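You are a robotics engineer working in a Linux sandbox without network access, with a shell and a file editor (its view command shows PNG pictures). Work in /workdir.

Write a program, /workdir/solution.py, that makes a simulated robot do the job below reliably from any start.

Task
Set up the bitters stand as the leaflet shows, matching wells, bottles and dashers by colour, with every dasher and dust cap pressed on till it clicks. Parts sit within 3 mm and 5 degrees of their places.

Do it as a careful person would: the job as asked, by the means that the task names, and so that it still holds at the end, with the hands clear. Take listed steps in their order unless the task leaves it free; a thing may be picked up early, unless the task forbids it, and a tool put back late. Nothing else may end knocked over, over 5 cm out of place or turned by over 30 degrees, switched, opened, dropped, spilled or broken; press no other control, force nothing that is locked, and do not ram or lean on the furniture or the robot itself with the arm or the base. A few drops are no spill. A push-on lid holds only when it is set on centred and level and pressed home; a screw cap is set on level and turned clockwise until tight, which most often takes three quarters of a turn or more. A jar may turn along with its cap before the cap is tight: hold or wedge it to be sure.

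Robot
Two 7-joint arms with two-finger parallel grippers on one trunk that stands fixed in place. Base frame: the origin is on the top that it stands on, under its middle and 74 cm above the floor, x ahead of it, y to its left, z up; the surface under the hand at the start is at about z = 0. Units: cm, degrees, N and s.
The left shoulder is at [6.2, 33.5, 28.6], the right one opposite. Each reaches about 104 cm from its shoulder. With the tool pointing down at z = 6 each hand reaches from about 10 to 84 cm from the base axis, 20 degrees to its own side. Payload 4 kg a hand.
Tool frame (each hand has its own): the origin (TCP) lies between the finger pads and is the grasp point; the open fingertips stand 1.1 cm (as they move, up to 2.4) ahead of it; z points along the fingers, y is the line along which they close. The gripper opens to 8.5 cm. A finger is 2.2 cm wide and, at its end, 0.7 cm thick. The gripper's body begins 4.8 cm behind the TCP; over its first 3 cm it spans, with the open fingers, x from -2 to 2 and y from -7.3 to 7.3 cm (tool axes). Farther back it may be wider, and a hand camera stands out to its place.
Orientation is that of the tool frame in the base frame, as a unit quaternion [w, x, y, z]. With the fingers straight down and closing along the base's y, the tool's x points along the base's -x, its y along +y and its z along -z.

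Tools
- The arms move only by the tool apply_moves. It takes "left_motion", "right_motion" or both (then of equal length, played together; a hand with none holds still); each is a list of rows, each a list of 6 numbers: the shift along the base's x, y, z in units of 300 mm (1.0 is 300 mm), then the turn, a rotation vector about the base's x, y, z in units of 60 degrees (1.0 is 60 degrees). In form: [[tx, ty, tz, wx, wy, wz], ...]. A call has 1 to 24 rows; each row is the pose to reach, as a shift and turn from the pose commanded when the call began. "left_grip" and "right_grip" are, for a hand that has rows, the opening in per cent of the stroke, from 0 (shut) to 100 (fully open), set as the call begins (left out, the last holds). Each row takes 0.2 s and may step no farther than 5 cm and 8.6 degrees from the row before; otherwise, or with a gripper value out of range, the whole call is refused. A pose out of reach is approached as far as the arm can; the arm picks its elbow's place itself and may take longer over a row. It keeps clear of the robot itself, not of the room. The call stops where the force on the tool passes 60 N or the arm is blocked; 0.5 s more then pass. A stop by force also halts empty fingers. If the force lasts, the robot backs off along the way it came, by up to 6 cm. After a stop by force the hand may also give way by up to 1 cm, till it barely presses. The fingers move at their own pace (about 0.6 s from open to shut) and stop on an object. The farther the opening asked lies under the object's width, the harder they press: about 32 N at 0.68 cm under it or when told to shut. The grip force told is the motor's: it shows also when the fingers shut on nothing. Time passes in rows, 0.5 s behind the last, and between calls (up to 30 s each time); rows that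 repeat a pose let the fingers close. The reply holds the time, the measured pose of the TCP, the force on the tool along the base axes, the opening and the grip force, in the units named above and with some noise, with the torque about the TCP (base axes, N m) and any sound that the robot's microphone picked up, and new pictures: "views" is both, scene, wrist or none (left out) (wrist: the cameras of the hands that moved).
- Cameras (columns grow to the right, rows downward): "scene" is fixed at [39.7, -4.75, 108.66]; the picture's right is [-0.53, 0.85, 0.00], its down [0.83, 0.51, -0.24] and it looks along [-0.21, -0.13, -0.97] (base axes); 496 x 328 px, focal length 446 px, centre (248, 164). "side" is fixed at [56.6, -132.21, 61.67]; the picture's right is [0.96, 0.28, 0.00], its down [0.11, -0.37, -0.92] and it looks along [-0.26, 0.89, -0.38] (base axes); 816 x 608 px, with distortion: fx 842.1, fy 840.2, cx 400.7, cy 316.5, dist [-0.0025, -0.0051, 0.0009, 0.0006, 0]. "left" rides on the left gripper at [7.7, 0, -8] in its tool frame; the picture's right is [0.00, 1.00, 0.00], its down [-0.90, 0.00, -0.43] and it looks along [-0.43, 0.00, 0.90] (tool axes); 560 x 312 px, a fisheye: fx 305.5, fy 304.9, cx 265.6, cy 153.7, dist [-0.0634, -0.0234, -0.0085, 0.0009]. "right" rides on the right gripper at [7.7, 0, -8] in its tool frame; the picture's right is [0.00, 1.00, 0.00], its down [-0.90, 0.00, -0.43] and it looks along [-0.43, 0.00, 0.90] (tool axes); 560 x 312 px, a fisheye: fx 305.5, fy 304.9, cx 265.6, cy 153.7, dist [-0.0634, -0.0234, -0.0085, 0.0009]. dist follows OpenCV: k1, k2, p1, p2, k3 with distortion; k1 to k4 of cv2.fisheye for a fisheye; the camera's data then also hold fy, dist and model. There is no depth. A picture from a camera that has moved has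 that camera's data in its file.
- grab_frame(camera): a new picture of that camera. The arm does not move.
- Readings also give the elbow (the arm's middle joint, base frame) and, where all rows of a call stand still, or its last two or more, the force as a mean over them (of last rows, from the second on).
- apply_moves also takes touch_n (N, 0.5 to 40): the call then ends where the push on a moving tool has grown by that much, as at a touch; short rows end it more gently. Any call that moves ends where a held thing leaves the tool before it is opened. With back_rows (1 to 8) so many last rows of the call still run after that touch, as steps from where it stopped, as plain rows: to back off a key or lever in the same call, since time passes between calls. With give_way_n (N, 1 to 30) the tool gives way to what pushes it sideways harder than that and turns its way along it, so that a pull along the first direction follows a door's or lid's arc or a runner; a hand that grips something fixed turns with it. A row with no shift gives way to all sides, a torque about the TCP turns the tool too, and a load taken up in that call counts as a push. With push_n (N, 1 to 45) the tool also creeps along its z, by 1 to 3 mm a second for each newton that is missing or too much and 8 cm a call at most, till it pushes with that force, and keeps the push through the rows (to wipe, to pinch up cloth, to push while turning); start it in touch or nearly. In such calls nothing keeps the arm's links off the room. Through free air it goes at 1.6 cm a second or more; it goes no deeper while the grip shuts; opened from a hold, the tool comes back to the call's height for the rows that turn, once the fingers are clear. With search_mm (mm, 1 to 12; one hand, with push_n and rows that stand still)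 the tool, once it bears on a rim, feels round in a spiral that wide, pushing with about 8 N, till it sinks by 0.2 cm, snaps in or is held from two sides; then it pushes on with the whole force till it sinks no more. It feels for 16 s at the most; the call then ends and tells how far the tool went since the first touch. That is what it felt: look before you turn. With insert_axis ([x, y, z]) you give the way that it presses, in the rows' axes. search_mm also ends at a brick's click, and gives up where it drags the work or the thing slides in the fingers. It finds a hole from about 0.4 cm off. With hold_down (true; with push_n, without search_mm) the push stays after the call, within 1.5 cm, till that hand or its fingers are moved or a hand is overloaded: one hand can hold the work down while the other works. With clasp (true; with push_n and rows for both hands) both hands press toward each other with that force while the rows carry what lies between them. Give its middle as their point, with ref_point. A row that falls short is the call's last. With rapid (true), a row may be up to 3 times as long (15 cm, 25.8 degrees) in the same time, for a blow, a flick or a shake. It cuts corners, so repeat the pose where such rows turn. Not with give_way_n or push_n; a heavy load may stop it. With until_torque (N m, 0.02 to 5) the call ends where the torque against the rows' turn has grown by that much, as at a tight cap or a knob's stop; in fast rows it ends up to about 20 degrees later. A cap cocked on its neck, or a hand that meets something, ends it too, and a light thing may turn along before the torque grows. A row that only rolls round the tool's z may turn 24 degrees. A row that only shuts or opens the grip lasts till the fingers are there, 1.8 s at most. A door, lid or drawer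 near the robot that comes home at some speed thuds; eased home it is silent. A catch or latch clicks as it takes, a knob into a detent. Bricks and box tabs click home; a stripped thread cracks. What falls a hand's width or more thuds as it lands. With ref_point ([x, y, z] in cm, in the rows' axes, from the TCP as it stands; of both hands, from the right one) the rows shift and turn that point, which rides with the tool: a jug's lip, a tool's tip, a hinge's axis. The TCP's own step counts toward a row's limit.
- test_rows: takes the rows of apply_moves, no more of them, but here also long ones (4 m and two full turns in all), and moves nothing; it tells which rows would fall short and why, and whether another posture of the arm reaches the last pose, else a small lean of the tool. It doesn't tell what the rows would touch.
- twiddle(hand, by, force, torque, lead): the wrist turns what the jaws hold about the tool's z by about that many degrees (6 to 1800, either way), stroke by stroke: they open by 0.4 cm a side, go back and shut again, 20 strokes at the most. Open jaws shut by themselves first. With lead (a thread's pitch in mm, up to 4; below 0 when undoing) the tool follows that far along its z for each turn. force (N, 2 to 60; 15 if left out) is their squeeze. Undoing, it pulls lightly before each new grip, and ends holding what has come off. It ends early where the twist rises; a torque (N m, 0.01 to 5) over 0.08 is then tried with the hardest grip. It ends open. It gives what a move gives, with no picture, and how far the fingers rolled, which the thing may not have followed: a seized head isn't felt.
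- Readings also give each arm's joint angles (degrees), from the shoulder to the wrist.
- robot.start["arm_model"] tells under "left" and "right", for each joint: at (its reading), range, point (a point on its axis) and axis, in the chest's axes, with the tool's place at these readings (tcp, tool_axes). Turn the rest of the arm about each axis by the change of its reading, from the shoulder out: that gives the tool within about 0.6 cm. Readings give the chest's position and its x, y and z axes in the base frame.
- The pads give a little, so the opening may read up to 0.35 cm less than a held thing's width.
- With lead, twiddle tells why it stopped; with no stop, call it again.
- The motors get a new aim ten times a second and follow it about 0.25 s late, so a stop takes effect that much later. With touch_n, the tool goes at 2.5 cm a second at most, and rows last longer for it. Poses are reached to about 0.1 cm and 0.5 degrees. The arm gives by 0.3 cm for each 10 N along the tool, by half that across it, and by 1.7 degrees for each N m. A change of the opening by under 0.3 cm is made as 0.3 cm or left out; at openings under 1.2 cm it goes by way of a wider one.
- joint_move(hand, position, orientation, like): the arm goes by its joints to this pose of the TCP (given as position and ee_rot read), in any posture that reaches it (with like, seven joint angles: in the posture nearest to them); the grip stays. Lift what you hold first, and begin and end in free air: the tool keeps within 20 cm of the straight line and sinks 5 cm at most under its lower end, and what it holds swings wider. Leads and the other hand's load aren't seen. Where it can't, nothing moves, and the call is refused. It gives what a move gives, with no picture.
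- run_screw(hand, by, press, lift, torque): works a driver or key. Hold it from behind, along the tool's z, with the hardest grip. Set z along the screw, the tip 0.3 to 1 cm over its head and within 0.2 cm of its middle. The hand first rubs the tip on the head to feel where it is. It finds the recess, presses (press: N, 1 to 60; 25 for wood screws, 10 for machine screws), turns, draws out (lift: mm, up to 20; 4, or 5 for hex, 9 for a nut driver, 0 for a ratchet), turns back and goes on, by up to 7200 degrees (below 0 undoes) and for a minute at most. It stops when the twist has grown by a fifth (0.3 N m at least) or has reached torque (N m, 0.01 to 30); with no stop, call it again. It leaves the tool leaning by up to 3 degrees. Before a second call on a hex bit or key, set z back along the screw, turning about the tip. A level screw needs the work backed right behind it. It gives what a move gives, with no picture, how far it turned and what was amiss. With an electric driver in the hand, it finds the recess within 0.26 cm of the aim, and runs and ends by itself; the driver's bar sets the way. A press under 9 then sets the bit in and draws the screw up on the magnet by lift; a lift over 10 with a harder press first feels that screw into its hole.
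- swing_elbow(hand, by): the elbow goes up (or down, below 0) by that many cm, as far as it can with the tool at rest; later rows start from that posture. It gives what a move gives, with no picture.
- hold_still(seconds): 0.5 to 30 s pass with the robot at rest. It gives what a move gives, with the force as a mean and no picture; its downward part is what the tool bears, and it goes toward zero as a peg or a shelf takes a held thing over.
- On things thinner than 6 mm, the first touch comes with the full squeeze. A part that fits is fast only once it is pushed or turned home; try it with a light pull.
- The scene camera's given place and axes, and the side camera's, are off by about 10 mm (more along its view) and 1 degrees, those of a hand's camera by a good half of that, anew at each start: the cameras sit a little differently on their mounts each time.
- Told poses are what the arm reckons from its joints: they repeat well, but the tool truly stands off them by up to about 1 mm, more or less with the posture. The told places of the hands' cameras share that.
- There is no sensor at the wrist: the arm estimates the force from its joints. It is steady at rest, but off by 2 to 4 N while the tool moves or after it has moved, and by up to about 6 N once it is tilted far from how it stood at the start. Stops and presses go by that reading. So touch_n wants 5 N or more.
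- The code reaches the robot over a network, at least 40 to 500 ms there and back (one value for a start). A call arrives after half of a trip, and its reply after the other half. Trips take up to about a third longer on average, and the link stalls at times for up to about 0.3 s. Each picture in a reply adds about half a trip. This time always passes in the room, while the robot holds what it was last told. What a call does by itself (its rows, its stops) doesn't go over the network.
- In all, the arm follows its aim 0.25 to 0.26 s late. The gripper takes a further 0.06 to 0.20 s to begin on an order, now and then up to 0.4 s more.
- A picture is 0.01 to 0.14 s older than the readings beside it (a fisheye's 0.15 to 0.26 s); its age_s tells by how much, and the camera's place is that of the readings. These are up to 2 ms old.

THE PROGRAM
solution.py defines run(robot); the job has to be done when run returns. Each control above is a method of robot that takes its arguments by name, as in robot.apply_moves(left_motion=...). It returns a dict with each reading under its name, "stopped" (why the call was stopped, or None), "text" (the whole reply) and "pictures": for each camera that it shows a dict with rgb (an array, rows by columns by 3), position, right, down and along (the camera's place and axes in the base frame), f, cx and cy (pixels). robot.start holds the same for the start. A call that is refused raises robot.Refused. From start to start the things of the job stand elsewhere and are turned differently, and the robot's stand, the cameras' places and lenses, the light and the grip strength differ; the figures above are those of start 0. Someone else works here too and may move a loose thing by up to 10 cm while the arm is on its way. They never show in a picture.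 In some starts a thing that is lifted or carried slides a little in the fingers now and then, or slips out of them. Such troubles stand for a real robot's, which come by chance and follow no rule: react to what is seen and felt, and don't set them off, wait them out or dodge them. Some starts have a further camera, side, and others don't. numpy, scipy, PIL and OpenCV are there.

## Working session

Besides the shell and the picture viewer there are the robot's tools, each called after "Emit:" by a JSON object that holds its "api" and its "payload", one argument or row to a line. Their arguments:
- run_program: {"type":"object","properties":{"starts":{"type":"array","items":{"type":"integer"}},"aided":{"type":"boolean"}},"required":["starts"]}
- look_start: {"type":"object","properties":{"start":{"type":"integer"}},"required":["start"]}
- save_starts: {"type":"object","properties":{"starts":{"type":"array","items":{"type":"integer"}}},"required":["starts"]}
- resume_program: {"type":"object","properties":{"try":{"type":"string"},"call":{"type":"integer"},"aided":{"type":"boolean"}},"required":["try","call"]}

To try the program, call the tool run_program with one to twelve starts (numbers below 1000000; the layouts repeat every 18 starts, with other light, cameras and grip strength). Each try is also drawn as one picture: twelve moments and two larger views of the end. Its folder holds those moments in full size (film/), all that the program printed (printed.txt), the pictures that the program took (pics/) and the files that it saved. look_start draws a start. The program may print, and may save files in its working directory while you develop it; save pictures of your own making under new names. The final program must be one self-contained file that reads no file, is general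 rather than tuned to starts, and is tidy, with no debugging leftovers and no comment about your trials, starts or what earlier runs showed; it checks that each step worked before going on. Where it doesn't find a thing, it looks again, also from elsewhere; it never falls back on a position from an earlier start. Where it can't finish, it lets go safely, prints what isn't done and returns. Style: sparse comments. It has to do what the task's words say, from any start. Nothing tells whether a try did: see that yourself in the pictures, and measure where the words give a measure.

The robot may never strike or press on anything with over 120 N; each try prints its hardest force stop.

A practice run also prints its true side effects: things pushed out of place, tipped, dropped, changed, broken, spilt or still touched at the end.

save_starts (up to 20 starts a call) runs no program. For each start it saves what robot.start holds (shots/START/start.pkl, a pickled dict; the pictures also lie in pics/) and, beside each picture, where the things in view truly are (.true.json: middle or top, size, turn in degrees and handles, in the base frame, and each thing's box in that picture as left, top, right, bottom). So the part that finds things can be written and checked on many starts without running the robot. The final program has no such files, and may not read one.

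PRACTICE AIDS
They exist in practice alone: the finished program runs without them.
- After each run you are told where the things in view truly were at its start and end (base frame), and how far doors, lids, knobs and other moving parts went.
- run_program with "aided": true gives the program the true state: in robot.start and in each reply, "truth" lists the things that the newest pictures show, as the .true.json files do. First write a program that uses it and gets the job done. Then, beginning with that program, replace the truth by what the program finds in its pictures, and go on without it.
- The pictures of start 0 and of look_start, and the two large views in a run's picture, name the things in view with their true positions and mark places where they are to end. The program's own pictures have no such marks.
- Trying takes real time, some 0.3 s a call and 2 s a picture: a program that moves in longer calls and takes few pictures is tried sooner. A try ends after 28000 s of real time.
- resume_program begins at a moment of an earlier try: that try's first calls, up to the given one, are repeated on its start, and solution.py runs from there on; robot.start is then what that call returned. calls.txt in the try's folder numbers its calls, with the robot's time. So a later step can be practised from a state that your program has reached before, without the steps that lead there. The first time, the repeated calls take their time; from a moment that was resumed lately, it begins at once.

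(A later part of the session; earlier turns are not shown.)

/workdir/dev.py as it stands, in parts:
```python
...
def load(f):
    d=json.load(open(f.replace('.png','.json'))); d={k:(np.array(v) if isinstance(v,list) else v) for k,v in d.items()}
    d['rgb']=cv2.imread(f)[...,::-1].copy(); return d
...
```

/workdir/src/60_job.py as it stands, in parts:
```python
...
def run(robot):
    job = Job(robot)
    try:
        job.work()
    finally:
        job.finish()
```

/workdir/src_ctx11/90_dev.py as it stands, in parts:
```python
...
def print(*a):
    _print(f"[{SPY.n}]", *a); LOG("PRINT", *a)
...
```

View /workdir/v/c289.png

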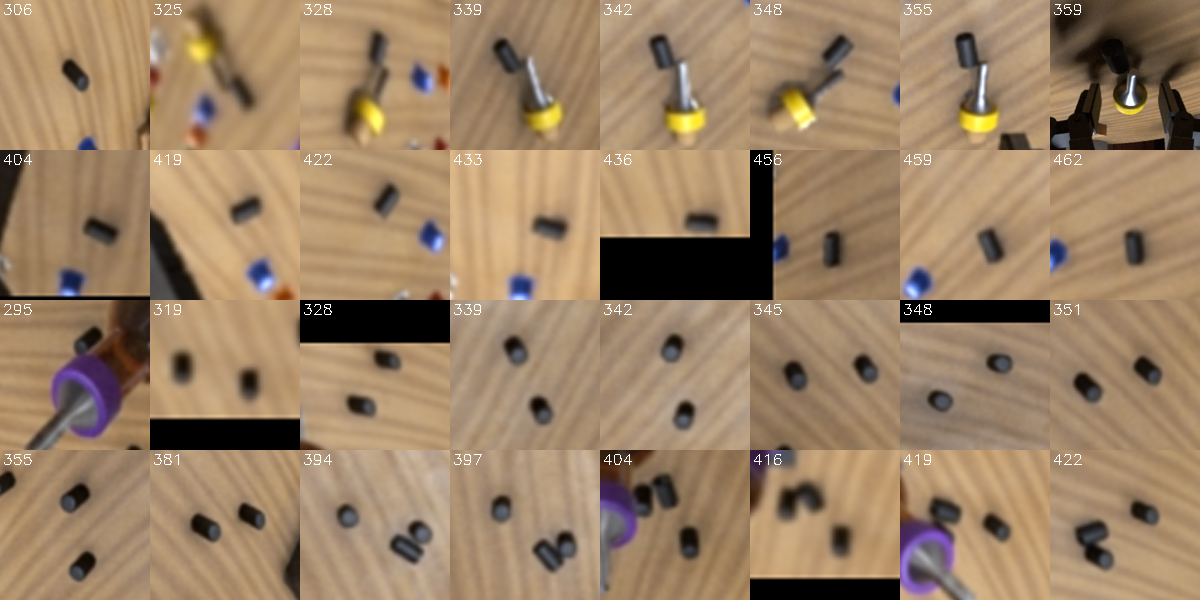

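Emit:
{"api": "run_program", "payload": {
  "starts": [290,291,292,293,294,295,296,297],
  "aided": false
}}

```text
start 290: the program ran to its end; ended at 1155 s after 687 calls; force stops 0; side effects: none; picture: runs/063_start290/film.png
truly, at the start (base frame, cm): bitters stand middle [39.9, -2.1, 2.1], turned 90.0 degrees; red bitters bottle middle [28.3, 5.6, 6.8], turned 19.0 degrees; green bitters bottle middle [36.5, 23.6, 6.8], turned -39.0 degrees; yellow bitters bottle middle [14.8, 20.4, 6.8], turned 63.0 degrees; purple bitters bottle middle [24.5, 15.8, 6.8], turned 35.0 degrees; red dasher middle [8.7, -20.8, 3.0], turned 108.0 degrees; dust cap middle [27.3, -16.0, 1.1], turned 77.0 degrees; green dasher middle [25.3, -7.5, 3.0], turned 15.0 degrees; dust cap middle [42.8, -31.2, 1.1], turned 54.0 degrees; yellow dasher middle [15.6, -32.7, 3.0], turned -167.0 degrees; dust cap middle [41.0, -20.5, 1.1], turned 104.0 degrees; purple dasher middle [16.2, -13.3, 3.0], turned 33.0 degrees; dust cap middle [33.3, -29.2, 1.1], turned -86.0 degrees; leaflet middle [58.6, -5.5, 13.3], turned -85.0 degrees; nozzle middle [36.3, -58.6, 2.5], turned 172.0 degrees; nozzle rest middle [36.3, -59.5, 0.7], turned -90.0 degrees
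truly, at the end (base frame, cm): bitters stand middle [39.9, -2.1, 2.1], turned 90.0 degrees; red bitters bottle middle [39.9, -13.2, 8.0], turned 14.0 degrees; green bitters bottle middle [39.9, -5.8, 8.0], turned -39.0 degrees; yellow bitters bottle middle [39.9, 1.6, 8.0], turned 62.0 degrees; purple bitters bottle middle [40.0, 9.0, 8.0], turned 35.0 degrees; red dasher middle [39.9, -13.2, 16.3], turned -177.0 degrees; dust cap middle [40.0, 9.0, 18.9], turned 82.0 degrees; green dasher middle [39.9, -5.8, 16.3], turned 12.0 degrees; dust cap middle [39.9, -13.2, 18.9], turned 53.0 degrees; yellow dasher middle [39.9, 1.6, 16.3], turned -118.0 degrees; dust cap middle [39.9, 1.6, 18.9], turned 104.0 degrees; purple dasher middle [40.0, 9.0, 16.3], turned 34.0 degrees; dust cap middle [39.9, -5.8, 18.9], turned -88.0 degrees
Setback: the red dasher slipped out of the fingers.
Setback: the fingers did not close on the black dust cap.

start 291: the program ran to its end; ended at 884 s after 482 calls; force stops 0; side effects: none; picture: runs/063_start291/film.png
truly, at the start (base frame, cm): bitters stand middle [32.0, -3.2, 2.1], turned -88.0 degrees; red bitters bottle middle [12.8, 13.1, 6.8], turned 125.0 degrees; green bitters bottle middle [26.8, 33.0, 6.8], turned 97.0 degrees; yellow bitters bottle middle [8.6, 24.3, 6.8], turned -171.0 degrees; purple bitters bottle middle [39.3, 19.9, 6.8], turned -46.0 degrees; red dasher middle [29.1, -22.8, 3.0], turned -155.0 degrees; dust cap middle [41.7, -18.9, 1.1], turned 123.0 degrees; green dasher middle [21.3, -9.8, 3.0], turned 75.0 degrees; dust cap middle [39.3, -36.8, 1.1], turned -154.0 degrees; yellow dasher middle [30.4, -34.9, 1.3], turned -91.0 degrees; dust cap middle [51.2, -22.6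, 1.1], turned -123.0 degrees; purple dasher middle [16.1, -18.4, 3.0], turned 147.0 degrees; dust cap middle [37.4, -27.3, 1.1], turned -175.0 degrees; leaflet middle [58.5, 3.0, 13.3], turned -95.0 degrees; drying block middle [22.3, -27.0, 1.0], turned -90.0 degrees; blue button middle [27.6, -54.0, 0.9], turned -90.0 degrees
truly, at the end (base frame, cm): bitters stand middle [32.0, -3.2, 2.1], turned -88.0 degrees; red bitters bottle middle [31.5, 7.9, 8.0], turned 125.0 degrees; green bitters bottle middle [31.9, 0.6, 8.0], turned 98.0 degrees; yellow bitters bottle middle [32.3, -7.0, 8.0], turned -170.0 degrees; purple bitters bottle middle [32.5, -14.3, 8.0], turned -61.0 degrees; red dasher middle [31.5, 7.9, 16.3], turned -145.0 degrees; dust cap middle [31.5, 7.9, 18.9], turned 123.0 degrees; green dasher middle [31.9, 0.6, 16.3], turned 74.0 degrees; dust cap middle [31.9, 0.6, 18.9], turned -154.0 degrees; yellow dasher middle [32.3, -7.0, 16.3], turned 19.0 degrees; dust cap middle [32.5, -14.3, 18.9], turned -109.0 degrees; purple dasher middle [32.5, -14.3, 16.3], turned 147.0 degrees; dust cap middle [32.3, -7.0, 18.9], turned -176.0 degrees

start 292: the program ran to its end; ended at 751 s after 457 calls; force stops 0; side effects: none; picture: runs/063_start292/film.png
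truly, at the start (base frame, cm): bitters stand middle [42.1, 0.7, 2.1], turned 93.0 degrees; red bitters bottle middle [18.2, 7.3, 6.8], turned 58.0 degrees; green bitters bottle middle [23.0, 21.3, 6.8], turned -77.0 degrees; yellow bitters bottle middle [27.4, 41.7, 6.8], turned 47.0 degrees; purple bitters bottle middle [29.9, 13.8, 6.8], turned 83.0 degrees; red dasher middle [16.5, -18.7, 3.0], turned -88.0 degrees; dust cap middle [27.6, -12.9, 1.1], turned -13.0 degrees; green dasher middle [11.0, 6.8, 3.0], turned -71.0 degrees; dust cap middle [44.8, -18.6, 1.1], turned 43.0 degrees; yellow dasher middle [28.3, -28.5, 3.0], turned -99.0 degrees; dust cap middle [32.9, -10.2, 1.1], turned 83.0 degrees; purple dasher middle [27.5, -2.6, 3.0], turned 49.0 degrees; dust cap middle [42.6, -32.9, 1.1], turned -53.0 degrees; nozzle middle [36.3, -48.6, 2.5], turned 172.0 degrees; nozzle rest middle [36.3, -49.5, 0.7], turned -90.0 degrees; leaflet middle [59.1, 3.9, 13.3], turned -92.0 degrees
truly, at the end (base frame, cm): bitters stand middle [42.1, 0.7, 2.1], turned 93.0 degrees; red bitters bottle middle [42.8, -10.4, 8.0], turned 55.0 degrees; green bitters bottle middle [42.4, -3.0, 8.0], turned -83.0 degrees; yellow bitters bottle middle [41.9, 4.3, 8.0], turned 63.0 degrees; purple bitters bottle middle [41.4, 11.8, 8.0], turned 84.0 degrees; red dasher middle [42.8, -10.4, 16.3], turned -87.0 degrees; dust cap middle [42.8, -10.4, 18.9], turned -13.0 degrees; green dasher middle [42.4, -3.0, 16.3], turned -71.0 degrees; dust cap middle [41.4, 11.8, 18.9], turned 42.0 degrees; yellow dasher middle [41.9, 4.3, 16.3], turned -99.0 degrees; dust cap middle [42.4, -3.0, 18.9], turned 84.0 degrees; purple dasher middle [41.4, 11.8, 16.3], turned 49.0 degrees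; dust cap middle [41.9, 4.3, 18.9], turned -38.0 degrees

start 293: the program ran to its end; ended at 970 s after 587 calls; force stops 0; side effects: none; picture: runs/063_start293/film.png
truly, at the start (base frame, cm): bitters stand middle [39.4, 5.3, 2.1], turned -88.0 degrees; red bitters bottle middle [15.6, 29.6, 6.8], turned -131.0 degrees; green bitters bottle middle [32.8, 44.6, 6.8], turned -107.0 degrees; yellow bitters bottle middle [24.2, 38.2, 6.8], turned -70.0 degrees; purple bitters bottle middle [27.2, 16.2, 6.8], turned 5.0 degrees; red dasher middle [12.4, -10.7, 3.0], turned 161.0 degrees; dust cap middle [40.9, -22.3, 1.1], turned 98.0 degrees; green dasher middle [29.2, -7.1, 3.0], turned 142.0 degrees; dust cap middle [30.1, -15.6, 1.1], turned 93.0 degrees; yellow dasher middle [13.4, -21.2, 3.0], turned -20.0 degrees; dust cap middle [35.9, -21.6, 1.1], turned -171.0 degrees; purple dasher middle [30.6, -0.1, 3.0], turned -82.0 degrees; dust cap middle [48.1, -20.5, 1.1], turned 171.0 degrees; leaflet middle [59.3, 8.4, 13.3], turned -85.0 degrees; nozzle middle [36.3, -48.6, 2.5], turned 172.0 degrees; nozzle rest middle [36.3, -49.5, 0.7], turned -90.0 degrees
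truly, at the end (base frame, cm): bitters stand middle [39.4, 5.3, 2.1], turned -88.0 degrees; red bitters bottle middle [39.1, 16.4, 8.0], turned -100.0 degrees; green bitters bottle middle [39.2, 9.0, 8.0], turned -107.0 degrees; yellow bitters bottle middle [39.5, 1.6, 8.0], turned -40.0 degrees; purple bitters bottle middle [39.7, -5.7, 8.0], turned 5.0 degrees; red dasher middle [39.1, 16.4, 16.3], turned 161.0 degrees; dust cap middle [39.7, -5.7, 18.9], turned 57.0 degrees; green dasher middle [39.2, 9.0, 16.3], turned 157.0 degrees; dust cap middle [39.1, 16.4, 18.9], turned 93.0 degrees; yellow dasher middle [39.5, 1.6, 16.3], turned -21.0 degrees; dust cap middle [39.2, 9.0, 18.9], turned -172.0 degrees; purple dasher middle [39.7, -5.7, 16.3], turned -82.0 degrees; dust cap middle [39.5, 1.6, 18.9], turned 171.0 degrees
Setback: the black dust cap did not go in.

start 294: the program ran to its end; ended at 987 s after 518 calls; force stops 0; side effects: none; picture: runs/063_start294/film.png
truly, at the start (base frame, cm): bitters stand middle [36.7, 9.8, 2.1], turned -89.0 degrees; red bitters bottle middle [22.9, 29.0, 6.8], turned -174.0 degrees; green bitters bottle middle [43.9, 35.9, 6.8], turned -38.0 degrees; yellow bitters bottle middle [15.9, 34.2, 6.8], turned 12.0 degrees; purple bitters bottle middle [33.1, 35.8, 6.8], turned 9.0 degrees; red dasher middle [35.3, -21.7, 3.0], turned 126.0 degrees; dust cap middle [31.6, -10.9, 1.1], turned -12.0 degrees; green dasher middle [29.4, -3.1, 3.0], turned 11.0 degrees; dust cap middle [27.5, -18.8, 1.1], turned 60.0 degrees; yellow dasher middle [4.6, -15.5, 3.0], turned -152.0 degrees; dust cap middle [36.3, -14.6, 1.1], turned -168.0 degrees; purple dasher middle [8.8, -0.5, 3.0], turned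 -44.0 degrees; dust cap middle [44.6, -18.2, 1.1], turned -16.0 degrees; leaflet middle [53.8, 6.5, 13.3], turned -86.0 degrees; drying block middle [22.3, -12.0, 1.0], turned -90.0 degrees; nozzle middle [36.3, -43.6, 2.5], turned 172.0 degrees
truly, at the end (base frame, cm): bitters stand middle [36.7, 9.8, 2.1], turned -89.0 degrees; red bitters bottle middle [36.6, 21.0, 8.0], turned -175.0 degrees; green bitters bottle middle [36.7, 13.6, 8.0], turned -34.0 degrees; yellow bitters bottle middle [36.8, 6.2, 8.0], turned -18.0 degrees; purple bitters bottle middle [36.9, -1.3, 8.0], turned 8.0 degrees; red dasher middle [36.6, 21.0, 16.3], turned 126.0 degrees; dust cap middle [36.6, 21.0, 18.9], turned -115.0 degrees; green dasher middle [36.7, 13.6, 16.3], turned 10.0 degrees; dust cap middle [36.9, -1.3, 18.9], turned 60.0 degrees; yellow dasher middle [36.8, 6.2, 16.3], turned -151.0 degrees; dust cap middle [36.8, 6.2, 18.9], turned -164.0 degrees; purple dasher middle [36.9, -1.3, 16.3], turned -35.0 degrees; dust cap middle [36.7, 13.6, 18.9], turned -25.0 degrees
Setback: the fingers did not close on the black dust cap.

start 295: the program ran to its end; ended at 890 s after 524 calls; force stops 0; side effects: none; picture: runs/063_start295/film.png
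truly, at the start (base frame, cm): bitters stand middle [31.6, -3.4, 2.1], turned -94.0 degrees; red bitters bottle middle [8.6, 9.1, 6.8], turned -8.0 degrees; green bitters bottle middle [31.4, 35.1, 6.8], turned -18.0 degrees; yellow bitters bottle middle [20.6, 30.7, 6.8], turned 70.0 degrees; purple bitters bottle middle [27.2, 19.2, 6.8], turned 111.0 degrees; red dasher middle [22.3, -19.9, 3.6], turned 90.0 degrees; dust cap middle [38.9, -14.1, 1.1], turned -127.0 degrees; green dasher middle [15.9, -8.5, 3.0], turned 96.0 degrees; dust cap middle [28.6, -24.4, 1.1], turned -123.0 degrees; yellow dasher middle [13.8, -28.1, 1.3], turned -97.0 degrees; dust cap middle [51.4, -16.2, 1.1], turned 70.0 degrees; purple dasher middle [13.3, -15.4, 3.0], turned -148.0 degrees; dust cap middle [43.6, -19.3, 1.1], turned 83.0 degrees; leaflet middle [49.7, 15.1, 13.3], turned -91.0 degrees; nozzle middle [36.3, -48.6, 2.5], turned 172.0 degrees; nozzle rest middle [36.3, -49.5, 0.7], turned -90.0 degrees
truly, at the end (base frame, cm): bitters stand middle [31.6, -3.4, 2.1], turned -94.0 degrees; red bitters bottle middle [32.4, 7.7, 8.0], turned -23.0 degrees; green bitters bottle middle [31.9, 0.3, 8.0], turned -17.0 degrees; yellow bitters bottle middle [31.3, -7.1, 8.0], turned 85.0 degrees; purple bitters bottle middle [30.9, -14.5, 8.0], turned 111.0 degrees; red dasher middle [32.4, 7.7, 16.3], turned 89.0 degrees; dust cap middle [30.9, -14.5, 18.9], turned -126.0 degrees; green dasher middle [31.9, 0.3, 16.3], turned 95.0 degrees; dust cap middle [31.9, 0.3, 18.9], turned -123.0 degrees; yellow dasher middle [31.3, -7.1, 16.3], turned -57.0 degrees; dust cap middle [31.3, -7.1, 18.9], turned 70.0 degrees; purple dasher middle [30.9, -14.5, 16.3], turned -149.0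 degrees; dust cap middle [32.4, 7.7, 18.9], turned 82.0 degrees

start 296: the program ran to its end; ended at 737 s after 471 calls; force stops 0; side effects: none; picture: runs/063_start296/film.png
truly, at the start (base frame, cm): bitters stand middle [36.4, -9.4, 2.1], turned -102.0 degrees; red bitters bottle middle [18.0, 12.1, 6.8], turned 101.0 degrees; green bitters bottle middle [33.4, 29.5, 6.8], turned -2.0 degrees; yellow bitters bottle middle [18.2, 35.0, 6.8], turned -16.0 degrees; purple bitters bottle middle [34.4, 17.0, 6.8], turned 136.0 degrees; red dasher middle [18.4, -26.3, 3.0], turned -15.0 degrees; dust cap middle [36.5, -27.6, 1.1], turned -44.0 degrees; green dasher middle [25.0, -3.9, 3.0], turned 141.0 degrees; dust cap middle [37.8, -38.3, 1.1], turned -34.0 degrees; yellow dasher middle [28.3, -46.4, 1.3], turned -163.0 degrees; dust cap middle [42.0, -28.9, 1.1], turned 108.0 degrees; purple dasher middle [22.5, -15.0, 3.0], turned 16.0 degrees; dust cap middle [45.3, -32.9, 1.1], turned -133.0 degrees; nozzle middle [36.3, -58.6, 2.5], turned 172.0 degrees; nozzle rest middle [36.3, -59.5, 0.7], turned -90.0 degrees; leaflet middle [61.3, -7.9, 13.3], turned -92.0 degrees
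truly, at the end (base frame, cm): bitters stand middle [36.4, -9.4, 2.1], turned -102.0 degrees; red bitters bottle middle [38.8, 1.4, 8.0], turned 115.0 degrees; green bitters bottle middle [37.2, -5.8, 8.0], turned -2.0 degrees; yellow bitters bottle middle [35.7, -13.1, 8.0], turned 29.0 degrees; purple bitters bottle middle [34.1, -20.3, 8.0], turned 121.0 degrees; red dasher middle [38.8, 1.4, 16.3], turned -1.0 degrees; dust cap middle [34.1, -20.3, 18.9], turned -14.0 degrees; green dasher middle [37.2, -5.8, 16.3], turned 143.0 degrees; dust cap middle [35.7, -13.1, 18.9], turned -35.0 degrees; yellow dasher middle [35.7, -13.1, 16.3], turned 87.0 degrees; dust cap middle [37.2, -5.8, 18.9], turned 111.0 degrees; purple dasher middle [34.1, -20.3, 16.3], turned 16.0 degrees; dust cap middle [38.8, 1.4, 18.9], turned -134.0 degrees

start 297: the program ran to its end; ended at 778 s after 435 calls; force stops 0; side effects: none; picture: runs/063_start297/film.png
truly, at the start (base frame, cm): bitters stand middle [42.2, 11.5, 2.1], turned 85.0 degrees; red bitters bottle middle [35.0, 39.2, 6.8], turned -104.0 degrees; green bitters bottle middle [32.2, 47.8, 6.8], turned 88.0 degrees; yellow bitters bottle middle [19.4, 51.0, 6.8], turned -134.0 degrees; purple bitters bottle middle [20.2, 21.3, 6.8], turned -5.0 degrees; red dasher middle [11.8, -2.7, 3.0], turned -1.0 degrees; dust cap middle [31.8, -4.9, 1.1], turned 161.0 degrees; green dasher middle [27.3, 17.2, 3.0], turned -117.0 degrees; dust cap middle [32.8, -19.7, 1.1], turned 58.0 degrees; yellow dasher middle [38.2, -12.3, 3.0], turned -106.0 degrees; dust cap middle [46.1, -8.9, 1.1], turned -153.0 degrees; purple dasher middle [20.4, 5.4, 3.0], turned -123.0 degrees; dust cap middle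 [45.0, -18.9, 1.1], turned 32.0 degrees; leaflet middle [60.1, 13.9, 13.3], turned -89.0 degrees; drying block middle [22.3, -12.0, 1.0], turned -90.0 degrees
truly, at the end (base frame, cm): bitters stand middle [42.2, 11.5, 2.1], turned 85.0 degrees; red bitters bottle middle [41.2, 0.4, 8.0], turned -105.0 degrees; green bitters bottle middle [41.8, 7.8, 8.0], turned 91.0 degrees; yellow bitters bottle middle [42.5, 15.2, 8.0], turned -134.0 degrees; purple bitters bottle middle [43.3, 22.5, 8.0], turned 10.0 degrees; red dasher middle [41.2, 0.4, 16.3], turned -1.0 degrees; dust cap middle [42.5, 15.2, 18.9], turned 158.0 degrees; green dasher middle [41.8, 7.8, 16.3], turned -139.0 degrees; dust cap middle [41.2, 0.4, 18.9], turned 56.0 degrees; yellow dasher middle [42.5, 15.2, 16.3], turned -106.0 degrees; dust cap middle [41.8, 7.8, 18.9], turned -146.0 degrees; purple dasher middle [43.3, 22.5, 16.3], turned -123.0 degrees; dust cap middle [43.3, 22.5, 18.9], turned 32.0 degrees
```

```bash
cd /workdir; cat > /tmp/v63.py <<'EOF'
import glob,re,os,numpy as np,cv2
def before(run,which,n=2):
    d='/workdir/runs/'+run
    calls=[l.split() for l in open(d+'/calls.txt')]
    grabs=[int(c[0]) for c in calls if c[-1]=='grab_frame']
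    hs=[int(c[0]) for c in calls if c[-1]=='hold_still'][::2]
    files=sorted([f for f in glob.glob(d+'/pics/*.png') if not os.path.basename(f).startswith('000')],key=lambda f:int(os.path.basename(f).split('_')[0]))
    assert len(files)==len(grabs)
    idx=[i for i,g in enumerate(grabs) if g<hs[which]][-n:]
    out=[]
    for i in idx:
        im=cv2.imread(files[i]); im=cv2.resize(im,(448,250)); cv2.putText(im,f'{run[-3:]} c{grabs[i]}',(4,16),0,0.55,(255,255,255),1); out.append(im)
    return out
rows=[before('062_start287',0),before('062_start289',3),before('063_start290',1),before('063_start294',0)]
cv2.imwrite('/workdir/v/c63.png',np.vstack([np.hstack(r) for r in rows]))
r=before('063_start293',0,4)
cv2.imwrite('/workdir/v/c293.png',np.vstack([np.hstack(r[:2]),np.hstack(r[2:])]))
EOF
./py /tmp/v63.py
```

```text
(no output)
```

View /workdir/v/c63.png

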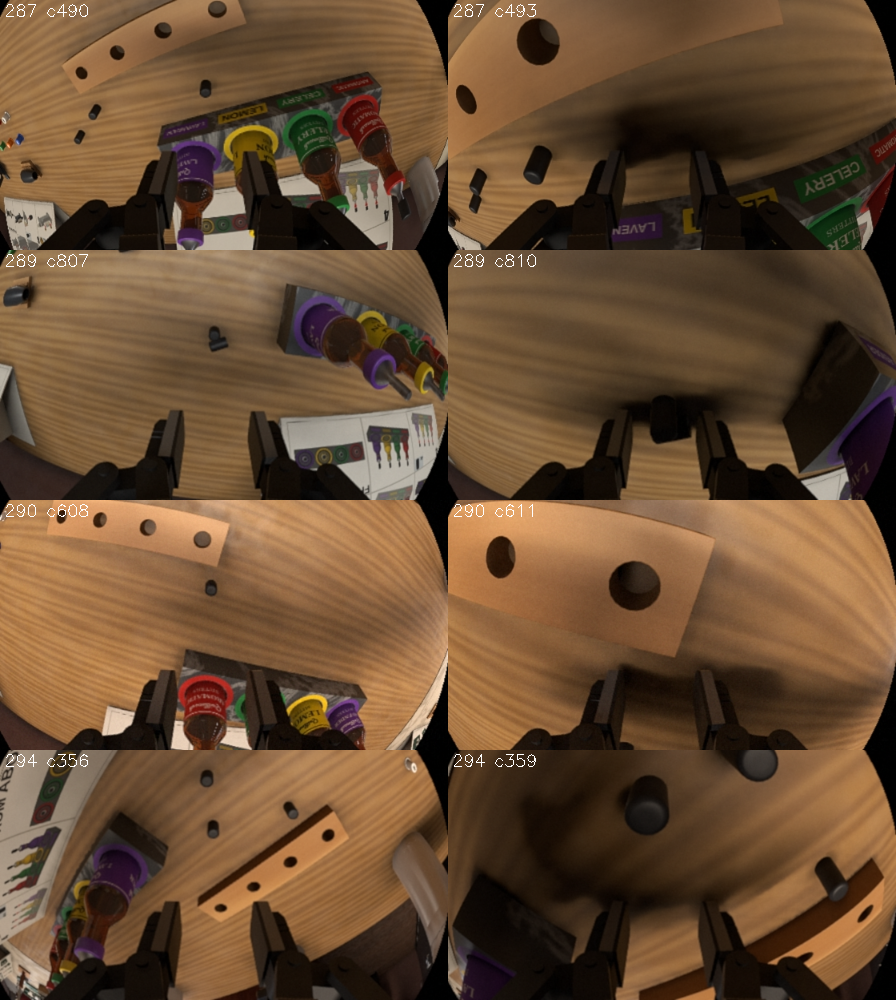

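View /workdir/v/c293.png

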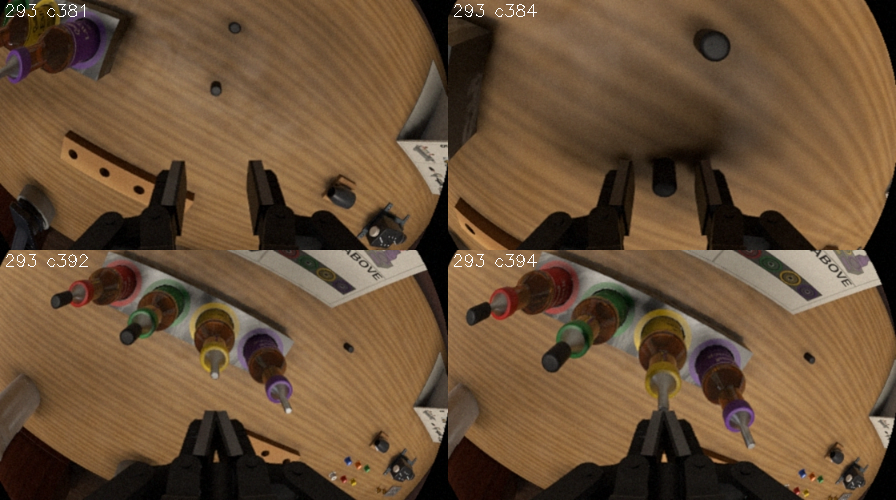

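```bash
cd /workdir && sed -n 380,412p runs/063_start293/calls.txt | tr '\n' ';'; cat > /tmp/v293.py <<'EOF'
import glob,re,os,numpy as np,cv2,json
d='/workdir/runs/063_start293'
calls=[l.split() for l in open(d+'/calls.txt')]
grabs=[int(c[0]) for c in calls if c[-1]=='grab_frame']
files=sorted([f for f in glob.glob(d+'/pics/*.png') if not os.path.basename(f).startswith('000')],key=lambda f:int(os.path.basename(f).split('_')[0]))
out=[]
sel=[i for i,g in enumerate(grabs) if 355<g<470]
for i in sel:
    j=json.load(open(files[i][:-4]+'.json'))
    print(grabs[i],os.path.basename(files[i]),np.round(j['position'],1))
    im=cv2.imread(files[i])[130:312,185:345]; im=cv2.resize(im,None,fx=1.3,fy=1.3,interpolation=cv2.INTER_CUBIC)
    im=np.clip(255*(im/255.)**0.6,0,255).astype(np.uint8)
    cv2.putText(im,f'c{grabs[i]}',(4,16),0,0.55,(255,255,255),1); out.append(im)
out=out[:18]
while len(out)%6: out.append(out[0]*0)
cv2.imwrite('/workdir/v/c293b.png',np.vstack([np.hstack(out[i:i+6]) for i in range(0,len(out),6)]))
EOF
./py /tmp/v293.py | head -20
```

```text
380 618.7 s test_rows;381 618.8 s grab_frame;382 621.3 s apply_moves;383 623.7 s apply_moves;384 623.8 s grab_frame;385 625.1 s apply_moves;386 626.3 s apply_moves;387 628.1 s apply_moves;388 628.3 s test_rows;389 631.1 s apply_moves;390 633.7 s apply_moves;391 633.8 s test_rows;392 634.0 s grab_frame;393 636.3 s apply_moves;394 636.4 s grab_frame;395 637.7 s apply_moves;396 641.4 s apply_moves;397 643.2 s apply_moves;398 645.0 s apply_moves;399 646.8 s apply_moves;400 649.0 s apply_moves;401 650.6 s hold_still;402 651.0 s test_rows;403 653.2 s apply_moves;404 655.6 s apply_moves;405 655.7 s test_rows;406 655.8 s grab_frame;407 657.3 s apply_moves;408 660.9 s apply_moves;409 663.8 s apply_moves;410 664.8 s apply_moves;411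 666.4 s apply_moves;412 668.2 s apply_moves;356 400_left.png [ 42.4 -17.8  10.9]
364 409_left.png [45.8 12.7 35.7]
366 411_left.png [45.8 12.8 31. ]
375 420_left.png [45.8 12.8 32.1]
381 426_left.png [ 47.5 -18.5  27.6]
384 430_left.png [ 47.5 -18.5  11. ]
392 438_left.png [46.   5.3 35.6]
394 440_left.png [46.1  5.4 31.1]
406 453_left.png [31.8  8.8 13.9]
419 466_left.png [59.2 34.9 44. ]
422 469_left.png [47.4 37.6 42. ]
425 472_left.png [36.6 40.6 40. ]
428 476_left.png [41.8 11.2 38. ]
431 479_left.png [43.  -1.5 35. ]
439 487_right.png [ 59.1 -34.9  44. ]
442 490_right.png [ 47.5 -37.6  41.9]
445 493_right.png [ 36.6 -40.7  40. ]
448 496_right.png [ 41.8 -11.2  37.9]
451 499_right.png [45.9  9.  35. ]
456 505_right.png [ 55.4 -18.5  27.5]
```

View /workdir/v/c293b.png

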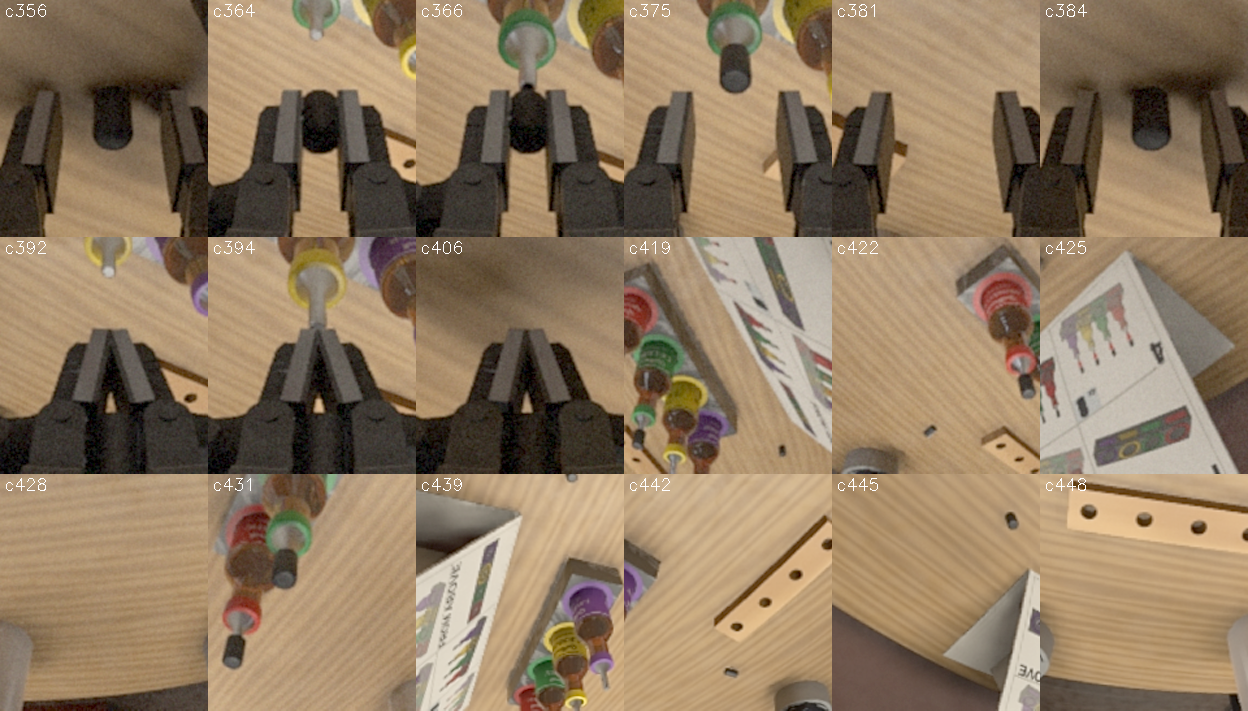

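```bash
cd /workdir && cmp solution.py final_v6.py.bak && cmp solution.py runs/063_start297/solution.py && echo "solution.py is the file that was tried"; python3 -m py_compile solution.py && echo compiles; grep -nE "open\(|pickle|truth|imread|imwrite|np\.load|np\.save|DEBUG|LOG|TODO|time\.sleep" solution.py; grep -n "print(" solution.py; grep -nE "^(import|from) " solution.py; awk 'length>120' solution.py | wc -l; cat runs/06[0-3]_*/printed.txt | sed 's/the \(red\|green\|yellow\|purple\|black\) /the /' | sort | uniq -c; grep -l slipped runs/06[0-3]_*/printed.txt
```

```text
solution.py is the file that was tried
compiles
331:            print(f"The {self.name} arm keeps its posture: {refusal}")
1826:                    print(f"The {part} was pressed firmly, but no click was heard.")
1933:                print(f"Setback: {trouble}.")
1952:                print(f"Not done: the {kind.name} for the {colour} well.")
1954:            print(f"Not done: the {kind.name} on the {colour} bottle is not pressed home.")
5:import contextlib
6:import itertools
7:from dataclasses import dataclass, field, replace
8:from functools import cache, cached_property, partial
10:import cv2
11:import numpy as np
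12:from scipy import ndimage, optimize, spatial
13:from scipy.spatial.transform import Rotation
0
      1 Setback: no dust cap is within reach.
      5 Setback: the bottle slipped out of the fingers.
      1 Setback: the dasher is no longer where it was.
      1 Setback: the dasher is not between the fingers.
      5 Setback: the dasher slipped out of the fingers.
      1 Setback: the dust cap did not go in.
      1 Setback: the dust cap is not between the fingers.
      4 Setback: the fingers did not close on the dust cap.
      1 Setback: the right arm did not get there: it fell short.
runs/062_start282/printed.txt
runs/062_start285/printed.txt
runs/062_start286/printed.txt
runs/062_start289/printed.txt
runs/063_start290/printed.txt
```

View /workdir/runs/063_start293/film.png

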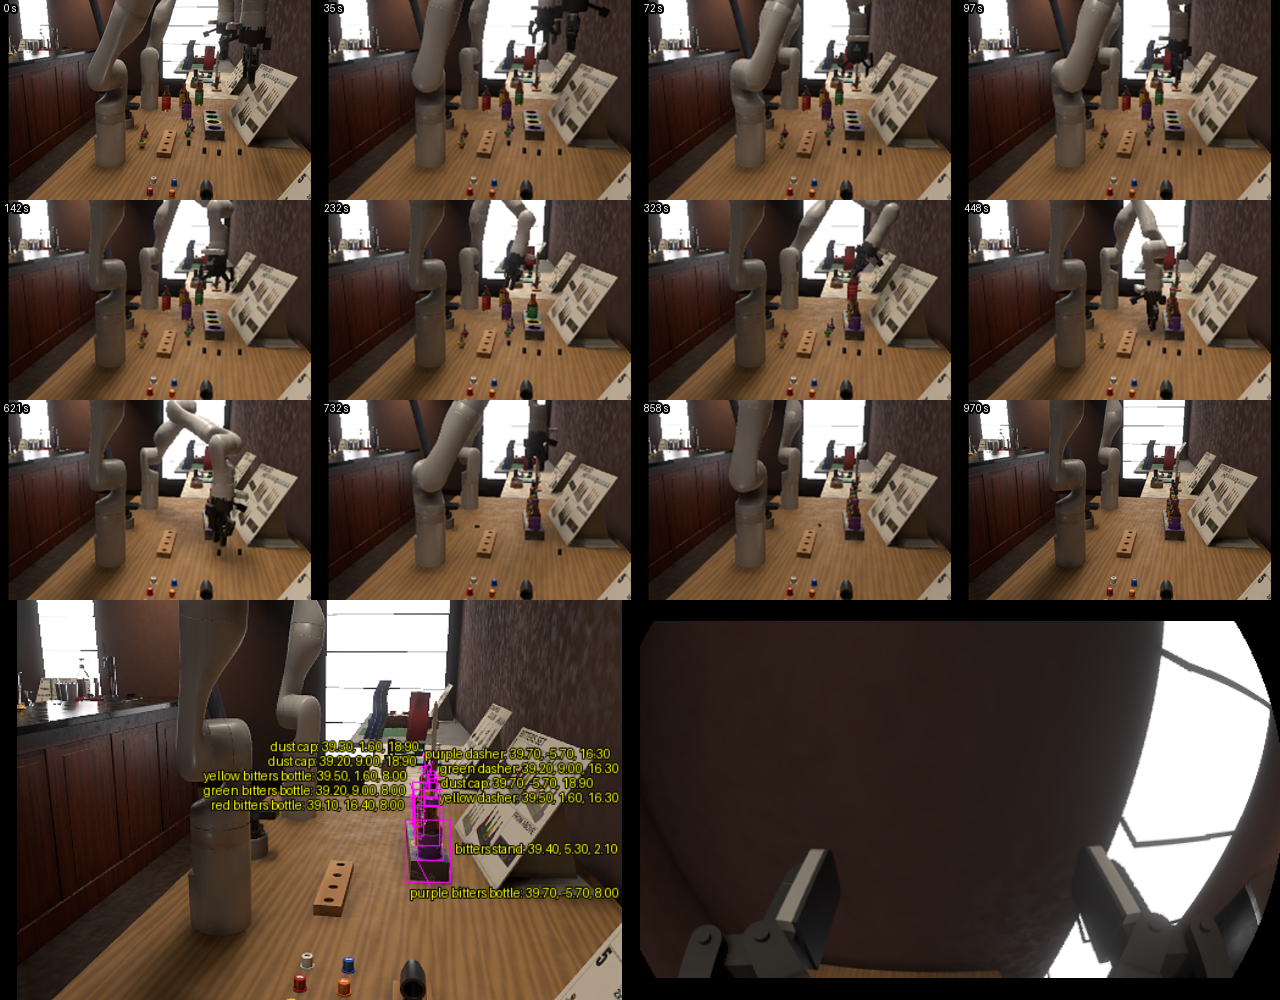

